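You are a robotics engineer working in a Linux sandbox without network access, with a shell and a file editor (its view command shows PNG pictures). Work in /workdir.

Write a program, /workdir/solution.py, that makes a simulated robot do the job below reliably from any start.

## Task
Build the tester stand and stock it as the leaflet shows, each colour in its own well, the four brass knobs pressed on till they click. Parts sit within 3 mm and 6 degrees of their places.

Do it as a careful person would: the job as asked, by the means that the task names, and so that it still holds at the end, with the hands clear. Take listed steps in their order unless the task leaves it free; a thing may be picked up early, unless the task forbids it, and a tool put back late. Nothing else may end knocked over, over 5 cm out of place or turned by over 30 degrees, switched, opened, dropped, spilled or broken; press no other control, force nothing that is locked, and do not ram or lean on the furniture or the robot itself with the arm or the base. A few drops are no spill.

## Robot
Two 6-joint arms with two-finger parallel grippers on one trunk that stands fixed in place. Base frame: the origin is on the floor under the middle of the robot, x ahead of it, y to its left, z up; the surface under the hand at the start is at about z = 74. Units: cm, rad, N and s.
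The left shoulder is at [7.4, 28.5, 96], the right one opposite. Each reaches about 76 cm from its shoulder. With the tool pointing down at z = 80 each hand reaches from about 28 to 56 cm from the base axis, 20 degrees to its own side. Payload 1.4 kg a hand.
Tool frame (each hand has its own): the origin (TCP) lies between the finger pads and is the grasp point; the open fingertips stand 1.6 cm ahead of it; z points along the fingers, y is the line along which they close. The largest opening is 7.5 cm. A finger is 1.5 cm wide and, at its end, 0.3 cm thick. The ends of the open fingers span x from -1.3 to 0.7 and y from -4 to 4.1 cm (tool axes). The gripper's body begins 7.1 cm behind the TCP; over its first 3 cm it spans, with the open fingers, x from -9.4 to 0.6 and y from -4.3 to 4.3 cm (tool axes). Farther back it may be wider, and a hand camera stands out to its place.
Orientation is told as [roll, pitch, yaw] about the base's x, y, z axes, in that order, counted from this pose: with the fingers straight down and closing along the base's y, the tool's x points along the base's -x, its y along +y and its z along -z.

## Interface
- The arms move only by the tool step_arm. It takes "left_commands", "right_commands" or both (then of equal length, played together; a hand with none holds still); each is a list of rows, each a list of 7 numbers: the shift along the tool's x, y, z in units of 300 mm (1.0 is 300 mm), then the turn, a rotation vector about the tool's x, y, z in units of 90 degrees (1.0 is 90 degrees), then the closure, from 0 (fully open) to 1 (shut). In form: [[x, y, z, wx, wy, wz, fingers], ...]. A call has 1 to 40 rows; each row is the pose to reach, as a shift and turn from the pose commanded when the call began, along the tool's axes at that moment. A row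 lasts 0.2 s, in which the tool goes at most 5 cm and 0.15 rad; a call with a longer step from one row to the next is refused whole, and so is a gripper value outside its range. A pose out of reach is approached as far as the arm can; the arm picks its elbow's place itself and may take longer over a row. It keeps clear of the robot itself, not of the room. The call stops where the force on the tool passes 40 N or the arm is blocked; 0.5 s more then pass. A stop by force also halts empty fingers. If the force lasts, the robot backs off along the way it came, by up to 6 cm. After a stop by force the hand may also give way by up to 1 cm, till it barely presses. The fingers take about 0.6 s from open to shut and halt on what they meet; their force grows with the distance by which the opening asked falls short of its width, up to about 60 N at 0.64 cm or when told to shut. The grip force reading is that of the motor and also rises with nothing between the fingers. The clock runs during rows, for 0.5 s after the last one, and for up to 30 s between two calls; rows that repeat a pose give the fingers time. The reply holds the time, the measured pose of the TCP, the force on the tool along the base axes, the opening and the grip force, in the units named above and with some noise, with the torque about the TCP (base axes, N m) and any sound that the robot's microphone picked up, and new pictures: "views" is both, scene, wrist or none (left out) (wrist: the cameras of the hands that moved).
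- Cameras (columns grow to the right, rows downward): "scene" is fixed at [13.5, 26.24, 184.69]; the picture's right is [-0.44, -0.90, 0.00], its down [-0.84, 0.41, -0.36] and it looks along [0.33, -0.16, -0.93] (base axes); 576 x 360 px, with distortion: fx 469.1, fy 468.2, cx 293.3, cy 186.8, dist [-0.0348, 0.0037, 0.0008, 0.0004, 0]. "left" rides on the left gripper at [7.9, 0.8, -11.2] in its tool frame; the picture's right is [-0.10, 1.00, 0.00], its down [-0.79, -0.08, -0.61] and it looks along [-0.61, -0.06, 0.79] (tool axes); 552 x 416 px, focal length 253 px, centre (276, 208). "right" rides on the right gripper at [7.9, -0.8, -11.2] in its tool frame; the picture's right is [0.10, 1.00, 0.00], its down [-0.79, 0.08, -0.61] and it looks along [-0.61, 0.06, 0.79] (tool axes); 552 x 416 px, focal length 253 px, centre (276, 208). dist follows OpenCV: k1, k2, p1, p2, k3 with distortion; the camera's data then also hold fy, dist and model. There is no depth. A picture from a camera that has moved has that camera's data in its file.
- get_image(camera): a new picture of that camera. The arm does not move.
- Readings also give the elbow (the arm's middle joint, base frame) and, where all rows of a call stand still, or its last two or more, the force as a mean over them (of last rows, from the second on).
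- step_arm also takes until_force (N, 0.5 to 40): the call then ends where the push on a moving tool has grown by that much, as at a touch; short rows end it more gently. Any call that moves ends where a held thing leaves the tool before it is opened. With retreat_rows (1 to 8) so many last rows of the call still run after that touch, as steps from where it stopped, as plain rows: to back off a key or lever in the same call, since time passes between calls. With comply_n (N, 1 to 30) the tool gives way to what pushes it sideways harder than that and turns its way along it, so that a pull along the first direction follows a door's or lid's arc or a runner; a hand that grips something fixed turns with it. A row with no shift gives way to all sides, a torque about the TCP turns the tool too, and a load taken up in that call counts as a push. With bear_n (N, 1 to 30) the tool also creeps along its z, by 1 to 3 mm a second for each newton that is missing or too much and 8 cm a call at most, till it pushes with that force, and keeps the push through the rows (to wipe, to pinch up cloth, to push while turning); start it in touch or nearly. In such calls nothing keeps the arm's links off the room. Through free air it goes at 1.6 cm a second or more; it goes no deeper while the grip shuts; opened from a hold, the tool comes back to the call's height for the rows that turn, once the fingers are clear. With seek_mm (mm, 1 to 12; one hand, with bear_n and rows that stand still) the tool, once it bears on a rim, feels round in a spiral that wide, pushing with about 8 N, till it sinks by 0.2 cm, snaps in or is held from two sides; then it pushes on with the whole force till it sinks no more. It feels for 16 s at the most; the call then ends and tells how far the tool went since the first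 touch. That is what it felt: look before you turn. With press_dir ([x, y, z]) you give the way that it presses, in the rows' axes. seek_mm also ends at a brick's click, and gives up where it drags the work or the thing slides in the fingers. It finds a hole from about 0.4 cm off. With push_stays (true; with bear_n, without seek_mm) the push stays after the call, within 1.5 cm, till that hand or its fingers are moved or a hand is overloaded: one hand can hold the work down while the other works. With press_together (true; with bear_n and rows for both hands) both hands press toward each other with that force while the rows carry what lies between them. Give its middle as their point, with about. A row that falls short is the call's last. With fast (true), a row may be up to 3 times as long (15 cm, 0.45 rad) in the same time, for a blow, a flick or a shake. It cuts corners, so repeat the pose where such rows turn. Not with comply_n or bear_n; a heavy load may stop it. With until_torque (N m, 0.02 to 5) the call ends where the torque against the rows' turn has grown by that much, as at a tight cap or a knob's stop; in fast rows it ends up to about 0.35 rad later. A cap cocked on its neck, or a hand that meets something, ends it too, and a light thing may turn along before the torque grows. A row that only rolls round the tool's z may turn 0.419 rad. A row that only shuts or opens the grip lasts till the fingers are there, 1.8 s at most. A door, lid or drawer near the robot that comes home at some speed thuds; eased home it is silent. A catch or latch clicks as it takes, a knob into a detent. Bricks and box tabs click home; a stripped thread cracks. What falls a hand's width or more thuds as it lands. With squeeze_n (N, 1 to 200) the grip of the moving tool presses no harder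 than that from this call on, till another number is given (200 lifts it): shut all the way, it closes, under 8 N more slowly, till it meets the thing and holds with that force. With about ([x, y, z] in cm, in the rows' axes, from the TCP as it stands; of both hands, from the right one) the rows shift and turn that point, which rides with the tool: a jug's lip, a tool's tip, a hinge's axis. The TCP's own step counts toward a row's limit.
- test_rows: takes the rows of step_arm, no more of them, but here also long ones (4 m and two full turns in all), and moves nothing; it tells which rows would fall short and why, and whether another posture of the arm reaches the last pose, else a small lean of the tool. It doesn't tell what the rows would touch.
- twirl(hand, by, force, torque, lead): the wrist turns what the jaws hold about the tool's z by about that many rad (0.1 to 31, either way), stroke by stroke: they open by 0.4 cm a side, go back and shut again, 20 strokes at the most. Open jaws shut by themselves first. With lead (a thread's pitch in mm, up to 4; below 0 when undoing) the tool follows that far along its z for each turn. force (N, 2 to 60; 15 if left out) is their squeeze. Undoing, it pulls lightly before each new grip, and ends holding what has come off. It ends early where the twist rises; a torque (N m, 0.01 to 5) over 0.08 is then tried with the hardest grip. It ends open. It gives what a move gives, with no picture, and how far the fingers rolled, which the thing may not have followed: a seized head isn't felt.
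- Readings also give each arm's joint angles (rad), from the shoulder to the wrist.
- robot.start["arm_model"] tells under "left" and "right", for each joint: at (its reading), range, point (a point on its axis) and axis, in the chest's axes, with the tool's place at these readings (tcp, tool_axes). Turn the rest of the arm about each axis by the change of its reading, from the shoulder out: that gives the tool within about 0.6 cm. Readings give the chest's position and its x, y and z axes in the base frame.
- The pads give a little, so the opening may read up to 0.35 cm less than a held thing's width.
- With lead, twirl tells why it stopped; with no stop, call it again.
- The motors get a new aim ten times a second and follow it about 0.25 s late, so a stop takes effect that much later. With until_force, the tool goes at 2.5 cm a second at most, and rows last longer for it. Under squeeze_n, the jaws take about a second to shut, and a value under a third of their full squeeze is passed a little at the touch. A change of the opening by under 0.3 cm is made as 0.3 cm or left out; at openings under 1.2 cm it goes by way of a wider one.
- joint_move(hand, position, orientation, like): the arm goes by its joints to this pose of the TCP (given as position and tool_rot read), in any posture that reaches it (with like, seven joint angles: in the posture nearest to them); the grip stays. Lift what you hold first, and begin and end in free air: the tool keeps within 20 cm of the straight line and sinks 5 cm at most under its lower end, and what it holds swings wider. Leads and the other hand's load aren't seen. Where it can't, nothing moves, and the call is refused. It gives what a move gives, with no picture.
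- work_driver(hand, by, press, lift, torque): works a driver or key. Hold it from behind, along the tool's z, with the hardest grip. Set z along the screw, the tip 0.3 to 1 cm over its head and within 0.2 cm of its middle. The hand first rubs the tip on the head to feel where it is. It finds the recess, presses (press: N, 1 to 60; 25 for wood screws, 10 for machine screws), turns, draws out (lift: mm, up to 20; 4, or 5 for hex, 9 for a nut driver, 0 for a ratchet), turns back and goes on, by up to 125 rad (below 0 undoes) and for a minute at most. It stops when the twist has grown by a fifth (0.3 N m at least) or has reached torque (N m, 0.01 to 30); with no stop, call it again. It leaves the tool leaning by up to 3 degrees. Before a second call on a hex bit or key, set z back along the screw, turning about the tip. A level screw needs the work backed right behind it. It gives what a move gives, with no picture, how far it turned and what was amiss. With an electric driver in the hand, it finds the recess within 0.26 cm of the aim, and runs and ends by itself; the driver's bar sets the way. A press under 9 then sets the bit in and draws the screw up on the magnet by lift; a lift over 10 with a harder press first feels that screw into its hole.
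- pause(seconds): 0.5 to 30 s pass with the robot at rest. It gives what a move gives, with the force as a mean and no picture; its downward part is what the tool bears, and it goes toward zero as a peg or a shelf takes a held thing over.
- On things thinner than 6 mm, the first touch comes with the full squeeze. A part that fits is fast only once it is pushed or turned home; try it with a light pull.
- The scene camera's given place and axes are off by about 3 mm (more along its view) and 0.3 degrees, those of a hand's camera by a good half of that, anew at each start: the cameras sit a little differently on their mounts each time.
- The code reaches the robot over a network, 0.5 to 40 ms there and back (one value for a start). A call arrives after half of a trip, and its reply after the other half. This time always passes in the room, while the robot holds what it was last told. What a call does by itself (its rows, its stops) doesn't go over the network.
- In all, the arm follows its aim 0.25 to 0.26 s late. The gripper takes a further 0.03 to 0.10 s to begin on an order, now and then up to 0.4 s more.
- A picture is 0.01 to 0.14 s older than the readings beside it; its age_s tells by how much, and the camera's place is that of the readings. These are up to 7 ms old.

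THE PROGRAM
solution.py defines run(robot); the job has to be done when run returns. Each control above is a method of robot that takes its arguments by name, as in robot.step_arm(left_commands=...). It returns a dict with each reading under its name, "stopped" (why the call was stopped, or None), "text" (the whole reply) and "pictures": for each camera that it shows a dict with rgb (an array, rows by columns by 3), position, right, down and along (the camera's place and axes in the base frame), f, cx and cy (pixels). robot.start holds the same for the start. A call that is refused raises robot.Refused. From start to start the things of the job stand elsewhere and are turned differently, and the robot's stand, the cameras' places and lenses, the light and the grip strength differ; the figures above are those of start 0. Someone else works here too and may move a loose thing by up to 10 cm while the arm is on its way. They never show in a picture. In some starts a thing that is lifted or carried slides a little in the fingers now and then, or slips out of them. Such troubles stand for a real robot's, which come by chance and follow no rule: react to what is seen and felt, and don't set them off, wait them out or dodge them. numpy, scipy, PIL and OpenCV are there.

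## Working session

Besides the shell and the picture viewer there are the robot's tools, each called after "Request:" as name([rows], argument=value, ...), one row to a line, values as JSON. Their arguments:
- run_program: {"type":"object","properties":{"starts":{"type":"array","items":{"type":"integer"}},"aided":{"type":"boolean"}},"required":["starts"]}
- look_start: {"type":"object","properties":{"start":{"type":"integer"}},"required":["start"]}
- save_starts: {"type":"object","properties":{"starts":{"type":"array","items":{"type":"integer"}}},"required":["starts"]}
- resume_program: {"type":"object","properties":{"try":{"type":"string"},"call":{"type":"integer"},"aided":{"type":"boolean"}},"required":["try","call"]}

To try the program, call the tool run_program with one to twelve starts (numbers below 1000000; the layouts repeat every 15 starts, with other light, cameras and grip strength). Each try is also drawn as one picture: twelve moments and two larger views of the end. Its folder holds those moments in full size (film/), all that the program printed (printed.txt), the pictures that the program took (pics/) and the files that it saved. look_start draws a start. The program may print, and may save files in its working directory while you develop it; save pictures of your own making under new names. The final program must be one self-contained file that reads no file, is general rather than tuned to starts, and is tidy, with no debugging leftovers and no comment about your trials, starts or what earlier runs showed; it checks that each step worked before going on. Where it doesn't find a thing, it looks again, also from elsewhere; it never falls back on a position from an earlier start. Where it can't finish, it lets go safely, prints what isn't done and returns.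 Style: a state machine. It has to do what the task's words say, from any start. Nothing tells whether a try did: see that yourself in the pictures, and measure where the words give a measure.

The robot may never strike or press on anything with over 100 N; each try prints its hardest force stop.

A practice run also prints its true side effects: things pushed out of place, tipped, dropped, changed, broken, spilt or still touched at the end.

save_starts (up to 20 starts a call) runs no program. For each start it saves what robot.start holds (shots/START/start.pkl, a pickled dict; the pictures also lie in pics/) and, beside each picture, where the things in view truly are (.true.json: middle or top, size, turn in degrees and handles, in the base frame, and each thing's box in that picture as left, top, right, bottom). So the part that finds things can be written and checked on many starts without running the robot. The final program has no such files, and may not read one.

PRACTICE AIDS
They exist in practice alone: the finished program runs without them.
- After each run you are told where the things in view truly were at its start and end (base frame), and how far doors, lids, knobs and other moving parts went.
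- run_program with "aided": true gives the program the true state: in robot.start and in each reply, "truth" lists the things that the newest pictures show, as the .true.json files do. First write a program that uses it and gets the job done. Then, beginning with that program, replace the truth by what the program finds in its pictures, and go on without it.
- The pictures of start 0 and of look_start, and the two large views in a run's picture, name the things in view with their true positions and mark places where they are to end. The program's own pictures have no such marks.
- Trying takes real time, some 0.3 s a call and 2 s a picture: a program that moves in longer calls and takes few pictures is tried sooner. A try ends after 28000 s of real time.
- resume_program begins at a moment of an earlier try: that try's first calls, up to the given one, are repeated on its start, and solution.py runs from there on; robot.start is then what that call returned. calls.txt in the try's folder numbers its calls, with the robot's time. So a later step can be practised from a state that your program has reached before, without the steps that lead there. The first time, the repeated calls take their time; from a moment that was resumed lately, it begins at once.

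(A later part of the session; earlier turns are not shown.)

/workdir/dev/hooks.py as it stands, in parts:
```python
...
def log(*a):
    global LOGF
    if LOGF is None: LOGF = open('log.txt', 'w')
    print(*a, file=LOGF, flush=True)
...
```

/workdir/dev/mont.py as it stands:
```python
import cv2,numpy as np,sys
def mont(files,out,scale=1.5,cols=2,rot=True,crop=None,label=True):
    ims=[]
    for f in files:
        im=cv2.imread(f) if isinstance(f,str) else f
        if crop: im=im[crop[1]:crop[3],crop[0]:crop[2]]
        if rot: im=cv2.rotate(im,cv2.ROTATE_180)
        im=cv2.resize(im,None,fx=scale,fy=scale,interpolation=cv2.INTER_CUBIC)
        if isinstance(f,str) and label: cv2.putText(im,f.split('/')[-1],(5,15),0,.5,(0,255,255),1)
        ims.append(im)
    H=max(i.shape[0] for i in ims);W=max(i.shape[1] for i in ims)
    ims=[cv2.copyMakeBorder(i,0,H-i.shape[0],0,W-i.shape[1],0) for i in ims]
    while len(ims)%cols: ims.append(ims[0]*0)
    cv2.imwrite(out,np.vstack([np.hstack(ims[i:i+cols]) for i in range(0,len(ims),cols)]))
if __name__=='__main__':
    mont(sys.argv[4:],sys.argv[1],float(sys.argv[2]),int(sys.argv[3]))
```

```bash
cd /workdir && grep -n "^==" runs/031_start16/log.txt | awk -F'c' '{print}' | sed -n '/purple/p' | head -40; ls runs/031_start16/o05[4-9]* runs/031_start16/o06* | head -60; cat dev/ov.py
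```

```text
893:== c530 t1022 PLAN purple tester (7)
896:== c530 t1022 PICK purple tester (7)
910:== c539 t1040 CARRY purple tester (7)
912:== c540 t1044 RECOVER purple tester (7) TROUBLE the right arm stopped in row 9 (right hand): the held thing left the tool; the commanded pose is now the measured one
916:== c543 t1048 SEARCH purple tester (7)
924:== c548 t1056 SURVEY purple tester (7)
937:== c564 t1102 PLAN purple tester (7)
940:== c564 t1102 PICK purple tester (7)
944:== c566 t1109 RECOVER purple tester (7) TROUBLE the purple tester isn't to be seen
945:== c566 t1109 SEARCH purple tester (7)
955:== c572 t1122 PLAN purple tester (7)
958:== c572 t1122 PICK purple tester (7)
962:== c574 t1126 RECOVER purple tester (7) TROUBLE the purple tester isn't to be seen
963:== c574 t1126 SEARCH purple tester (7)
973:== c580 t1139 PLAN purple tester (7)
976:== c580 t1139 PICK purple tester (7)
980:== c582 t1144 RECOVER purple tester (7) TROUBLE the purple tester isn't to be seen
981:== c582 t1144 SEARCH purple tester (7)
991:== c588 t1156 PLAN purple tester (7)
994:== c588 t1156 PICK purple tester (7)
1002:== c593 t1165 RECOVER purple tester (7) TROUBLE the purple tester isn't to be seen
1006:== c596 t1170 SEARCH purple tester (7)
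1016:== c602 t1183 PLAN purple tester (7)
1019:== c602 t1183 PICK purple tester (7)
1027:== c607 t1192 RECOVER purple tester (7) TROUBLE the purple tester isn't to be seen
1031:== c610 t1197 SEARCH purple tester (7)
1041:== c616 t1209 PLAN purple tester (7)
1044:== c616 t1209 PICK purple tester (7)
1054:== c622 t1221 RECOVER purple tester (7) TROUBLE the fingers didn't close on the purple tester
1058:== c625 t1225 SEARCH purple tester (7)
1071:== c633 t1245 PLAN purple tester (7)
1074:== c633 t1245 PICK purple tester (7)
1078:== c635 t1250 RECOVER purple tester (7) TROUBLE the purple tester isn't to be seen
1079:== c635 t1250 SEARCH purple tester (7)
1089:== c641 t1262 PLAN purple tester (7)
1092:== c641 t1262 PICK purple tester (7)
1096:== c643 t1266 RECOVER purple tester (7) TROUBLE the purple tester isn't to be seen
1097:== c643 t1266 SEARCH purple tester (7)
1107:== c649 t1279 PLAN purple tester (7)
1110:== c649 t1279 PICK purple tester (7)
runs/031_start16/o0546r.jpg
runs/031_start16/o0548r.jpg
runs/031_start16/o0552l.jpg
runs/031_start16/o0552lb.jpg
runs/031_start16/o0552r.jpg
runs/031_start16/o0552rb.jpg
runs/031_start16/o0555l.jpg
runs/031_start16/o0555lb.jpg
runs/031_start16/o0555r.jpg
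runs/031_start16/o0555rb.jpg
runs/031_start16/o0558l.jpg
runs/031_start16/o0558lb.jpg
runs/031_start16/o0558r.jpg
runs/031_start16/o0558rb.jpg
runs/031_start16/o0561l.jpg
runs/031_start16/o0561lb.jpg
runs/031_start16/o0561r.jpg
runs/031_start16/o0561rb.jpg
runs/031_start16/o0564l.jpg
runs/031_start16/o0564lb.jpg
runs/031_start16/o0564r.jpg
runs/031_start16/o0564rb.jpg
runs/031_start16/o0566r.jpg
runs/031_start16/o0568r.jpg
runs/031_start16/o0570r.jpg
runs/031_start16/o0572r.jpg
runs/031_start16/o0574r.jpg
runs/031_start16/o0576r.jpg
runs/031_start16/o0578r.jpg
runs/031_start16/o0580r.jpg
runs/031_start16/o0582r.jpg
runs/031_start16/o0584r.jpg
runs/031_start16/o0586r.jpg
runs/031_start16/o0588r.jpg
runs/031_start16/o0590r.jpg
runs/031_start16/o0593r.jpg
runs/031_start16/o0598r.jpg
runs/031_start16/o0600r.jpg
runs/031_start16/o0602r.jpg
runs/031_start16/o0604r.jpg
runs/031_start16/o0607r.jpg
runs/031_start16/o0612r.jpg
runs/031_start16/o0614r.jpg
runs/031_start16/o0616r.jpg
runs/031_start16/o0618r.jpg
runs/031_start16/o0621r.jpg
runs/031_start16/o0627r.jpg
runs/031_start16/o0629r.jpg
runs/031_start16/o0631r.jpg
runs/031_start16/o0633r.jpg
runs/031_start16/o0635r.jpg
runs/031_start16/o0637r.jpg
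runs/031_start16/o0639r.jpg
runs/031_start16/o0641r.jpg
runs/031_start16/o0643r.jpg
runs/031_start16/o0645r.jpg
runs/031_start16/o0647r.jpg
runs/031_start16/o0649r.jpg
runs/031_start16/o0651r.jpg
runs/031_start16/o0654r.jpg
# ov.py RUN scale cols call[side] ... : montage of overlays, turned upright
import sys,glob
sys.path.insert(0,'/workdir/dev')
from mont import mont
run=sys.argv[1]; F=[]
for a in sys.argv[4:]:
    n=a.rstrip('lrb'); F+=sorted(glob.glob(f'/workdir/runs/{run}/o{int(n):04d}{a[len(n):]}*.jpg'))
mont(F,'/workdir/tmp/m.png',float(sys.argv[2]),int(sys.argv[3]))
```

```bash
cd /workdir && python3 dev/ov.py 031_start16 0.55 2 546 548 566 568 && sed -n 1,30p runs/031_start16/printed.txt; tail -5 runs/031_start16/calls.txt; ls runs/031_start16 | grep -v '^[bos][0-9]'
```

```text
Giving up: the purple tester isn't to be seen.
Not done: the purple tester.
892 1766.7 s step_arm
893 1768.4 s step_arm
894 1769.1 s step_arm
895 1775.8 s step_arm
896 1779.0 s step_arm
calls.txt
film
film.png
log.txt
pics
printed.txt
rec.pkl
solution.py
```

View /workdir/tmp/m.png

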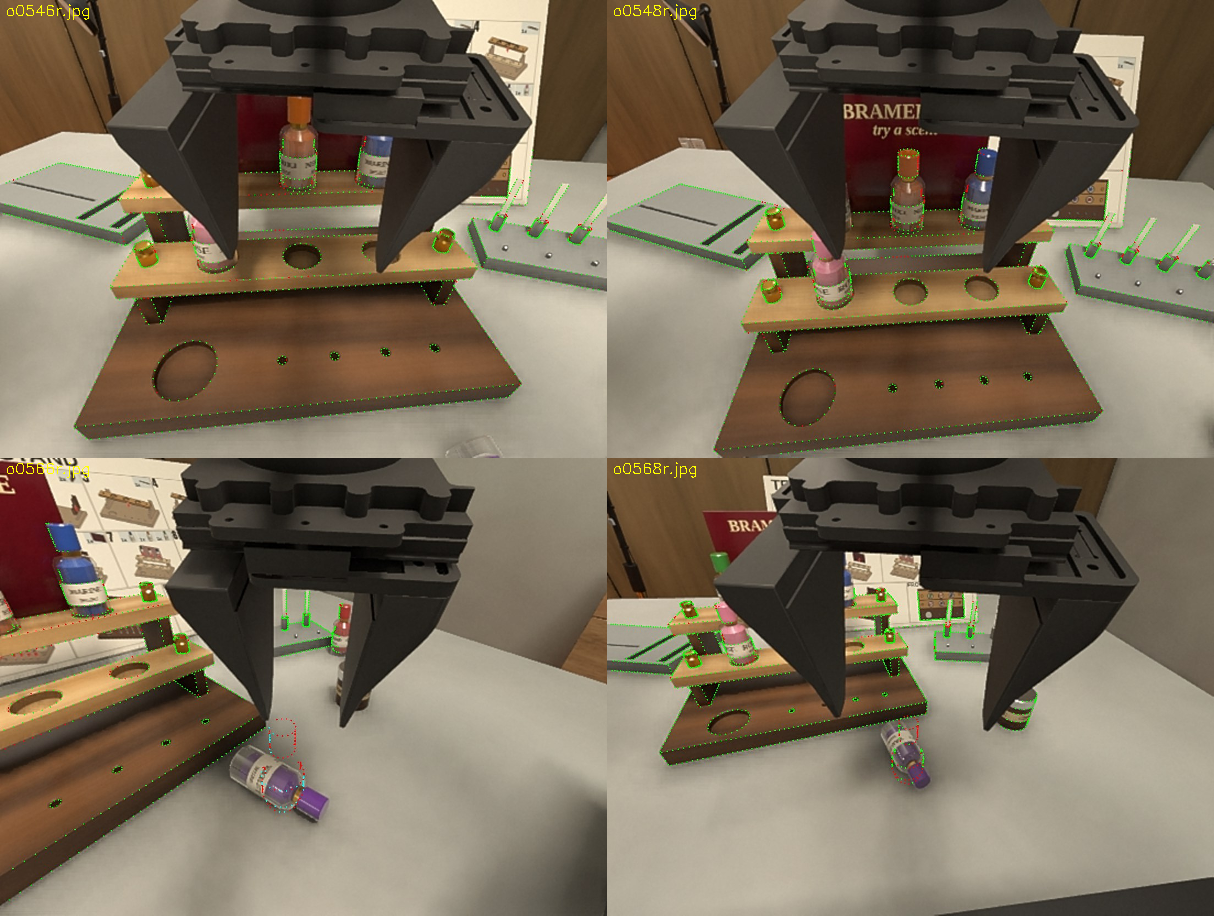

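```bash
cd /workdir && sed -n 910,1070p runs/031_start16/log.txt | grep -E "^==|purple " | grep -v true | cut -c1-170 | head -70; echo; grep -h "left the tool" runs/0{28,29,30,31}_*/log.txt | grep "^==" | cut -c1-90; grep -l "left the tool" runs/0*/log.txt
```

```text
== c539 t1040 CARRY purple tester (7)
== c540 t1044 RECOVER purple tester (7) TROUBLE the right arm stopped in row 9 (right hand): the held thing left the tool; the commanded pose is now the measured one
== c543 t1048 SEARCH purple tester (7)
== c548 t1056 SURVEY purple tester (7)
   pic c564 r: ?purple  0.56/124/0.2
== c564 t1102 PLAN purple tester (7)
     error purple tester [-197.6  -94.5  -57.9   -0.1    0.3  -10.7] [22.66  0.29]
== c564 t1102 PICK purple tester (7)
   pic c566 r: !purple  0.20/123/0.3 [ 0.2  0.1 -0.1 -0.  -0.  -1.6]; !purple  0.32/123/3.5 [ 21.2   3.1  -0.3   0.   -0.1 -11.8]; !?purple  0.61/33/0.9 [ 1.3  2.6  0.  -
== c566 t1109 RECOVER purple tester (7) TROUBLE the purple tester isn't to be seen
== c566 t1109 SEARCH purple tester (7)
   pic c568 r: purple  0.50/126/1.5 [ 7.8  1.9  0.  -0.   0.   0. ]
== c572 t1122 PLAN purple tester (7)
     error purple tester [-189.9  -94.1  -57.9   -0.     0.3  -10.7] [21.97  0.3 ]
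== c572 t1122 PICK purple tester (7)
   pic c574 r: !purple  0.26/124/0.9 [ 1.  -0.5  0.3 -0.   0.1  0. ]; !purple  0.27/125/2.1 [12.8  3.8 -0.6 -0.  -0.1  1.2]; !?purple  0.18/122/0.4 [ 1.3 -0.1  0.1 -0.   
== c574 t1126 RECOVER purple tester (7) TROUBLE the purple tester isn't to be seen
== c574 t1126 SEARCH purple tester (7)
   pic c576 r: purple  0.44/126/3.2 [16.5  0.   0.1 -0.   0.   0.1]; !purple  0.45/126/2.1 [16.8  0.1  0.   0.   0.   0.1]
== c580 t1139 PLAN purple tester (7)
     error purple tester [-174.   -97.2  -58.    -0.     0.3  -10.7] [20.75  0.31]
== c580 t1139 PICK purple tester (7)
   pic c582 r: !purple  0.36/124/1.0 [ 0.9 -0.6  0.   0.   0.   0. ]; !purple  0.40/123/1.2 [-7.   1.5 -0.2  0.  -0.   0.1]; !?purple  0.35/121/0.9 [-0.5  2.9  0.1 -0.   
== c582 t1144 RECOVER purple tester (7) TROUBLE the purple tester isn't to be seen
== c582 t1144 SEARCH purple tester (7)
   pic c584 r: purple  0.53/126/0.8 [4.  0.6 0.1 0.  0.  0. ]
== c588 t1156 PLAN purple tester (7)
     error purple tester [-170.   -97.3  -58.    -0.     0.3  -10.7] [20.43  0.32]
== c588 t1156 PICK purple tester (7)
   pic c590 r: purple  0.51/123/0.7 [-0.3  0.6 -0.1 -0.  -0.  -0. ]
   pic c593 r: !purple  0.28/125/0.3 [-0.  -0.  -0.3  0.  -0.1 -0. ]; !purple  0.43/123/2.5 [-14.6  -4.4  -0.1  -0.   -0.   -0.1]; !?purple  0.46/123/1.9 [ 5.8  2.5 -0.2 
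== c593 t1165 RECOVER purple tester (7) TROUBLE the purple tester isn't to be seen
== c596 t1170 SEARCH purple tester (7)
   pic c598 r: purple  0.46/126/0.6 [ 2.   2.1  0.2 -0.   0.  -0. ]; !purple  0.44/126/0.4 [ 2.   2.1  0.2 -0.   0.   0. ]
== c602 t1183 PLAN purple tester (7)
     error purple tester [-167.8  -95.3  -58.    -0.     0.3  -10.6] [20.15  0.33]
== c602 t1183 PICK purple tester (7)
   pic c604 r: purple  0.43/125/2.7 [ 0.1 -2.4 -0.3  0.1 -0.   0.1]; !purple  0.47/125/0.7 [-1.7 -3.9  0.3 -0.   0.   0.1]
   pic c607 r: !purple  0.33/124/2.1 [ 0.3 -1.5 -0.2  0.1 -0.   0.1]; !purple  0.46/125/2.5 [-12.7  -7.1  -0.5   0.   -0.1  -4. ]; !?purple  0.29/119/0.3 [-0.8  0.4 -0.1 
== c607 t1192 RECOVER purple tester (7) TROUBLE the purple tester isn't to be seen
== c610 t1197 SEARCH purple tester (7)
   pic c612 r: purple  0.53/126/1.1 [-5.2 -1.2 -0.2 -0.  -0.  -0. ]
== c616 t1209 PLAN purple tester (7)
     error purple tester [-173.4  -97.   -57.9   -0.     0.3  -10.6] [20.7   0.34]
== c616 t1209 PICK purple tester (7)
   pic c618 r: purple  0.40/124/0.6 [ 0.5 -0.5 -0.1  0.  -0.   0. ]; !purple  0.35/124/0.4 [ 0.9  2.4 -0.  -0.   0.   0. ]
   pic c621 r: purple  0.37/124/1.2 [ 0.8 -0.4  0.3 -0.   0.1  0. ]; !purple  0.34/124/0.2 [ 1.2 -0.4  0.1 -0.   0.   0. ]
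== c622 t1221 RECOVER purple tester (7) TROUBLE the fingers didn't close on the purple tester
== c625 t1225 SEARCH purple tester (7)
   pic c627 r: !purple  0.35/126/0.2 [-0.   0.2 -0.  -0.   0.  -0. ]; !purple  0.43/126/0.5 [ 2.7  0.2  0.2 -0.   0.   0. ]; !?purple  0.38/123/1.4 [-4.6 -0.2 -0.2  0.  -
   pic c629 r: purple  0.40/126/1.9 [ 1.4 -9.6 -0.1  0.  -0.   0. ]; !purple  0.41/126/1.2 [ 1.4 -9.7 -0.1  0.  -0.   0. ]

== c173 t357 RECOVER slotted shelf (17) TROUBLE the right arm stopped in row 3 (right hand
== c417 t798 RECOVER blue tester (9) TROUBLE the right arm stopped in row 8 (right hand): 
== c499 t1000 RECOVER pink tester (8) TROUBLE the right arm stopped in row 6 (right hand):
== c722 t1375 RECOVER jar (1) TROUBLE the right arm stopped in row 10 (right hand): the he
== c363 t690 RECOVER name board (12) TROUBLE the right arm stopped in row 3 (right hand): 
== c100 t215 RECOVER plain shelf (18) TROUBLE the right arm stopped in row 6 (right hand):
== c483 t937 RECOVER pink tester (8) TROUBLE the right arm stopped in row 6 (right hand): 
== c540 t1044 RECOVER purple tester (7) TROUBLE the right arm stopped in row 9 (right hand
runs/028_start8/log.txt
runs/030_start17/log.txt
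runs/030_start18/log.txt
runs/030_start20/log.txt
runs/030_start26/log.txt
runs/030_start27/log.txt
runs/031_start16/log.txt
```

```bash
cd /workdir && cat > tmp/sh.py <<'E'
import re,glob,numpy as np,collections
D=collections.defaultdict(list)
for f in glob.glob('runs/03[01]_*/log.txt'):
    if '031_start16' in f: continue
    st=''
    for l in open(f):
        if l.startswith('=='): st=l.split()[3]
        elif l.startswith('   pic'):
            for m in re.finditer(r'(!?)(\??)(green t|orange |blue te|pink te|purple |red tes|jar) (\d\.\d\d)/(\d+)/([\d.]+)( \[)?',l):
                if m[2] or m[7]: D[('jar' if m[3]=='jar' else 'tester',st,m[2],m[1])].append((float(m[4]),int(m[5])))
for k in sorted(D):
    a=np.array(D[k]); print(k,len(a),np.percentile(a[:,0],[0,2,10,50,90]).round(2),np.percentile(a[:,1],[10,50]))
E
python3 tmp/sh.py
```

```text
('jar', 'ALIGN', '', '') 70 [0.67 0.69 0.73 0.84 0.89] [48.  66.5]
('jar', 'ALIGN', '', '!') 84 [0.65 0.68 0.72 0.8  0.86] [48.  62.5]
('jar', 'CARRY', '', '') 50 [0.65 0.72 0.78 0.85 0.91] [49. 65.]
('jar', 'CARRY', '', '!') 54 [0.45 0.62 0.71 0.82 0.88] [49. 70.]
('jar', 'INSERT', '', '') 50 [0.64 0.72 0.76 0.85 0.93] [31.9 53. ]
('jar', 'INSERT', '', '!') 50 [0.62 0.64 0.71 0.81 0.85] [31.9 43. ]
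('jar', 'PICK', '', '') 69 [0.76 0.77 0.79 0.86 0.93] [ 70. 104.]
('jar', 'PICK', '', '!') 2 [0.   0.   0.   0.01 0.02] [104. 104.]
('jar', 'PICK', '?', '!') 4 [0.79 0.79 0.79 0.79 0.79] [47. 47.]
('jar', 'RECOVER', '', '') 6 [0.75 0.75 0.76 0.84 0.88] [53.  66.5]
('jar', 'RECOVER', '', '!') 10 [0.75 0.75 0.77 0.84 0.89] [48. 63.]
('jar', 'RELEASE', '', '') 44 [0.64 0.66 0.71 0.81 0.88] [86. 89.]
('jar', 'SEARCH', '', '!') 2 [0.02 0.02 0.02 0.02 0.02] [106. 106.]
('jar', 'SEARCH', '?', '') 1 [0.65 0.65 0.65 0.65 0.65] [104. 104.]
('jar', 'SEARCH', '?', '!') 1 [0. 0. 0. 0. 0.] [7. 7.]
('jar', 'SURVEY', '?', '') 24 [0.76 0.76 0.8  0.92 0.96] [104.3 106. ]
('tester', 'ALIGN', '', '') 398 [0.59 0.71 0.76 0.85 0.92] [79. 85.]
('tester', 'ALIGN', '', '!') 374 [0.59 0.66 0.73 0.81 0.85] [79. 86.]
('tester', 'CARRY', '', '') 282 [0.71 0.74 0.79 0.88 0.94] [79.  85.5]
('tester', 'CARRY', '', '!') 168 [0.49 0.71 0.74 0.82 0.85] [79. 87.]
('tester', 'CARRY', '?', '') 2 [0.71 0.71 0.72 0.75 0.78] [67.4 77. ]
('tester', 'INSERT', '', '') 282 [0.65 0.69 0.76 0.85 0.91] [79. 85.]
('tester', 'INSERT', '', '!') 278 [0.66 0.69 0.74 0.81 0.85] [79. 84.]
('tester', 'PICK', '', '') 406 [0.6  0.66 0.71 0.83 0.91] [ 87. 124.]
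('tester', 'PICK', '', '!') 118 [0.57 0.69 0.73 0.81 0.85] [86. 87.]
('tester', 'RECOVER', '', '') 16 [0.74 0.75 0.76 0.87 0.93] [79. 85.]
('tester', 'RECOVER', '', '!') 14 [0.75 0.75 0.76 0.78 0.85] [79. 87.]
('tester', 'RELEASE', '', '') 266 [0.62 0.7  0.74 0.82 0.9 ] [124. 127.]
('tester', 'SURVEY', '?', '') 140 [0.61 0.64 0.69 0.8  0.87] [118.9 124. ]
```

```bash
cd /workdir && grep -n "RECOVER.*left the tool" runs/0*/log.txt | cut -c1-100; f=$(grep -l "c363 t690 RECOVER name board" runs/0*/log.txt); grep -n -B14 -A22 "c363 t690 RECOVER name board" $f | cut -c1-200
```

```text
runs/028_start8/log.txt:286:== c173 t357 RECOVER slotted shelf (17) TROUBLE the right arm stopped in
runs/030_start17/log.txt:696:== c417 t798 RECOVER blue tester (9) TROUBLE the right arm stopped in r
runs/030_start18/log.txt:829:== c499 t1000 RECOVER pink tester (8) TROUBLE the right arm stopped in 
runs/030_start20/log.txt:1255:== c722 t1375 RECOVER jar (1) TROUBLE the right arm stopped in row 10 
runs/030_start26/log.txt:578:== c363 t690 RECOVER name board (12) TROUBLE the right arm stopped in r
runs/030_start27/log.txt:160:== c100 t215 RECOVER plain shelf (18) TROUBLE the right arm stopped in 
runs/031_start16/log.txt:815:== c483 t937 RECOVER pink tester (8) TROUBLE the right arm stopped in r
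runs/031_start16/log.txt:912:== c540 t1044 RECOVER purple tester (7) TROUBLE the right arm stopped i
564-      true [0.  0.  1.2] z[74.0, 76.4] yaw0 est [-0.  -0.   1.2] yaw0.0
565-     miss 0.7 [-0.7  0.3  0.7 -0.2  0.2  0.3] h0.04
566-  c352 677.5 r shut.rest n6 dq[-1 -1 -4  5 -2  2] p[45.81  4.95 77.58] w3.87 F[1.2, 1.5, -0.4] 
567-  c353 678.6 r drag n3 dq[  3 -35  68 -65   1  -7] p[45.72  4.99 77.62] w3.87 F[8.5, 8.3, -1.7] 
568-  c354 679.8 r drag n3 dq[  2 -35  69 -49  -9 -20] p[45.22  4.74 77.63] w3.87 F[7.9, 9.2, -2.5] 
569-  c355 680.9 r drag n3 dq[  3 -49  93 -52 -17 -45] p[44.17  4.12 77.62] w3.87 F[4.8, 6.6, -2.4] 
570-  c356 682.0 r drag n3 dq[  4 -24  39 -12 -12 -51] p[43.46  3.74 77.75] w3.81 F[6.6, 7.9, -2.5] 
571-  c357 683.2 r drag n3 dq[  3 -37  69 -35 -12 -40] p[42.58  3.15 77.73] w3.81 F[7.1, 6.9, -2.4] 
572-  c358 684.3 r drag n3 dq[  3 -32  61 -34  -8 -36] p[41.87  2.61 77.69] w3.81 F[7.1, 7.6, -2.4] 
573-  c359 685.4 r drag n3 dq[  2 -33  62 -39  -9 -50] p[41.22  2.05 77.7 ] w3.84 F[5.8, 7.6, -1.4] 
574-  c360 686.6 r drag n3 dq[ -4 -22  40 -19 -11 -34] p[40.67  1.57 77.68] w3.84 F[4.8, 8.2, -1.1] 
575-  c361 687.7 r drag n3 dq[  6 -30  57 -38  -9 -36] p[40.08  1.1  77.66] w3.84 F[4.1, 7.6, -1.2] 
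576-  c362 688.8 r drag n3 dq[ -3 -29  55 -37  -6 -32] p[39.57  0.53 77.63] w3.87 F[5.2, 7.9, -0.4] 
577-  c363 690.4 r drag n3 dq[   9  -41   52   -4  -35 -115] p[38.34 -0.19 78.01] w0.0 F[-0.1, -0.3, -0.1] stopped in row 3 (right hand): the held thing left the tool; the commanded pose is now the me
578:== c363 t690 RECOVER name board (12) TROUBLE the right arm stopped in row 3 (right hand): the held thing left the tool; the commanded pose is now the measured one
579-  c364 691.1 r let_go.rest n1 dq[-1 -1  1 -2 -2 -1] p[38.31 -0.17 78.01] w0.0 F[-0.7, -0.8, -0.4] 
580-  c365 692.3 r let_go.rest n3 dq[-4 -4 -1 14 12 -7] p[38.27 -0.46 78.13] w5.38 F[0.9, -0.1, 1.1] 
581-  c366 694.2 r straight.follow n7 dq[   3 -105  -17  130   -1    7] p[37.58 -1.03 82.29] w5.38 F[1.2, -0.2, -3.2] 
582-== c366 t694 SEARCH name board (12)
583-  c367 695.1 l sync n0 dq[0 0 0 0 0 0] p[ 29.07  29.89 101.08] w5.18 F[0.8, -0.2, 1.4] 
584-  c368 699.1 l travel.follow n17 dq[ -97  954 -546 -638  -43  -93] p[57.65 25.54 86.4 ] w7.46 F[-6.0, 1.2, -0.2] 
585-   pic c369 l: rack 0.81/333/1.6 [-0.3  0.2 -1.6 -0.3 -0.5 -0.2]
586-  c370 701.2 r sync n0 dq[-2  0  4 -4 -1 -2] p[37.57 -0.97 82.33] w5.38 F[-0.2, -0.4, -0.6] 
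587-  c371 704.1 r travel.follow n11 dq[-270  -81 -117  268   -3  168] p[42.66 -9.71 87.94] w7.49 F[0.5, -0.2, -3.2] 
588-   pic c372 r: !base 0.88/821/4.9 [-14.8 -12.   -0.9  -0.3  -0.2 -11.7]; base 0.89/821/3.6 [-14.8 -12.   -0.9  -0.3  -0.2 -11.7]
589-      true [0.  0.  1.2] z[74.0, 76.4] yaw0 est [0.  0.  1.2] yaw0.0
590-  c373 708.2 l travel.follow n10 dq[  63  119 -515  565   35   61] p[56.53 28.22 93.52] w7.46 F[-11.4, -0.2, -3.1] 
591-   pic c374 l: name bo 0.97/122/4.2 [-0.8  2.3 -0.7 -0.1 -0.8 -0.1]
592-      true [22.41 34.85  6.7 ] z[74.4, 86.9] yaw14 est [22.38 35.19  6.62] yaw14.3
593-  c375 712.0 r travel.follow n10 dq[ -67  142 -587  436  -12  -70] p[ 47.53 -10.13  97.43] w7.49 F[-6.3, -2.7, -2.0] 
594-   pic c376 r: slotted 0.99/315/0.2 [-0.2  0.   0.1 -0.1  0.  -0. ]
595-      true [ 5.65  0.03 10.5 ] z[83.8, 85.2] yaw0 est [ 5.67  0.01 10.57] yaw0.0
596-== c376 t713 PLAN name board (12)
597-     error name board [150.1 350.5 -98.7  -0.3  -0.5  14.2] [39.39 14.24]
598-     left cost 2.5 pinch [0. 2. 9.] pitch 55 cpu 0.0 
599-== c376 t713 PICK name board (12)
600-  c377 719.0 l travel.follow n26 dq[ 298   87  246 -336  940 1249] p[60.93 32.78 87.5 ] w3.58 F[3.8, 1.5, 1.7] 
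```

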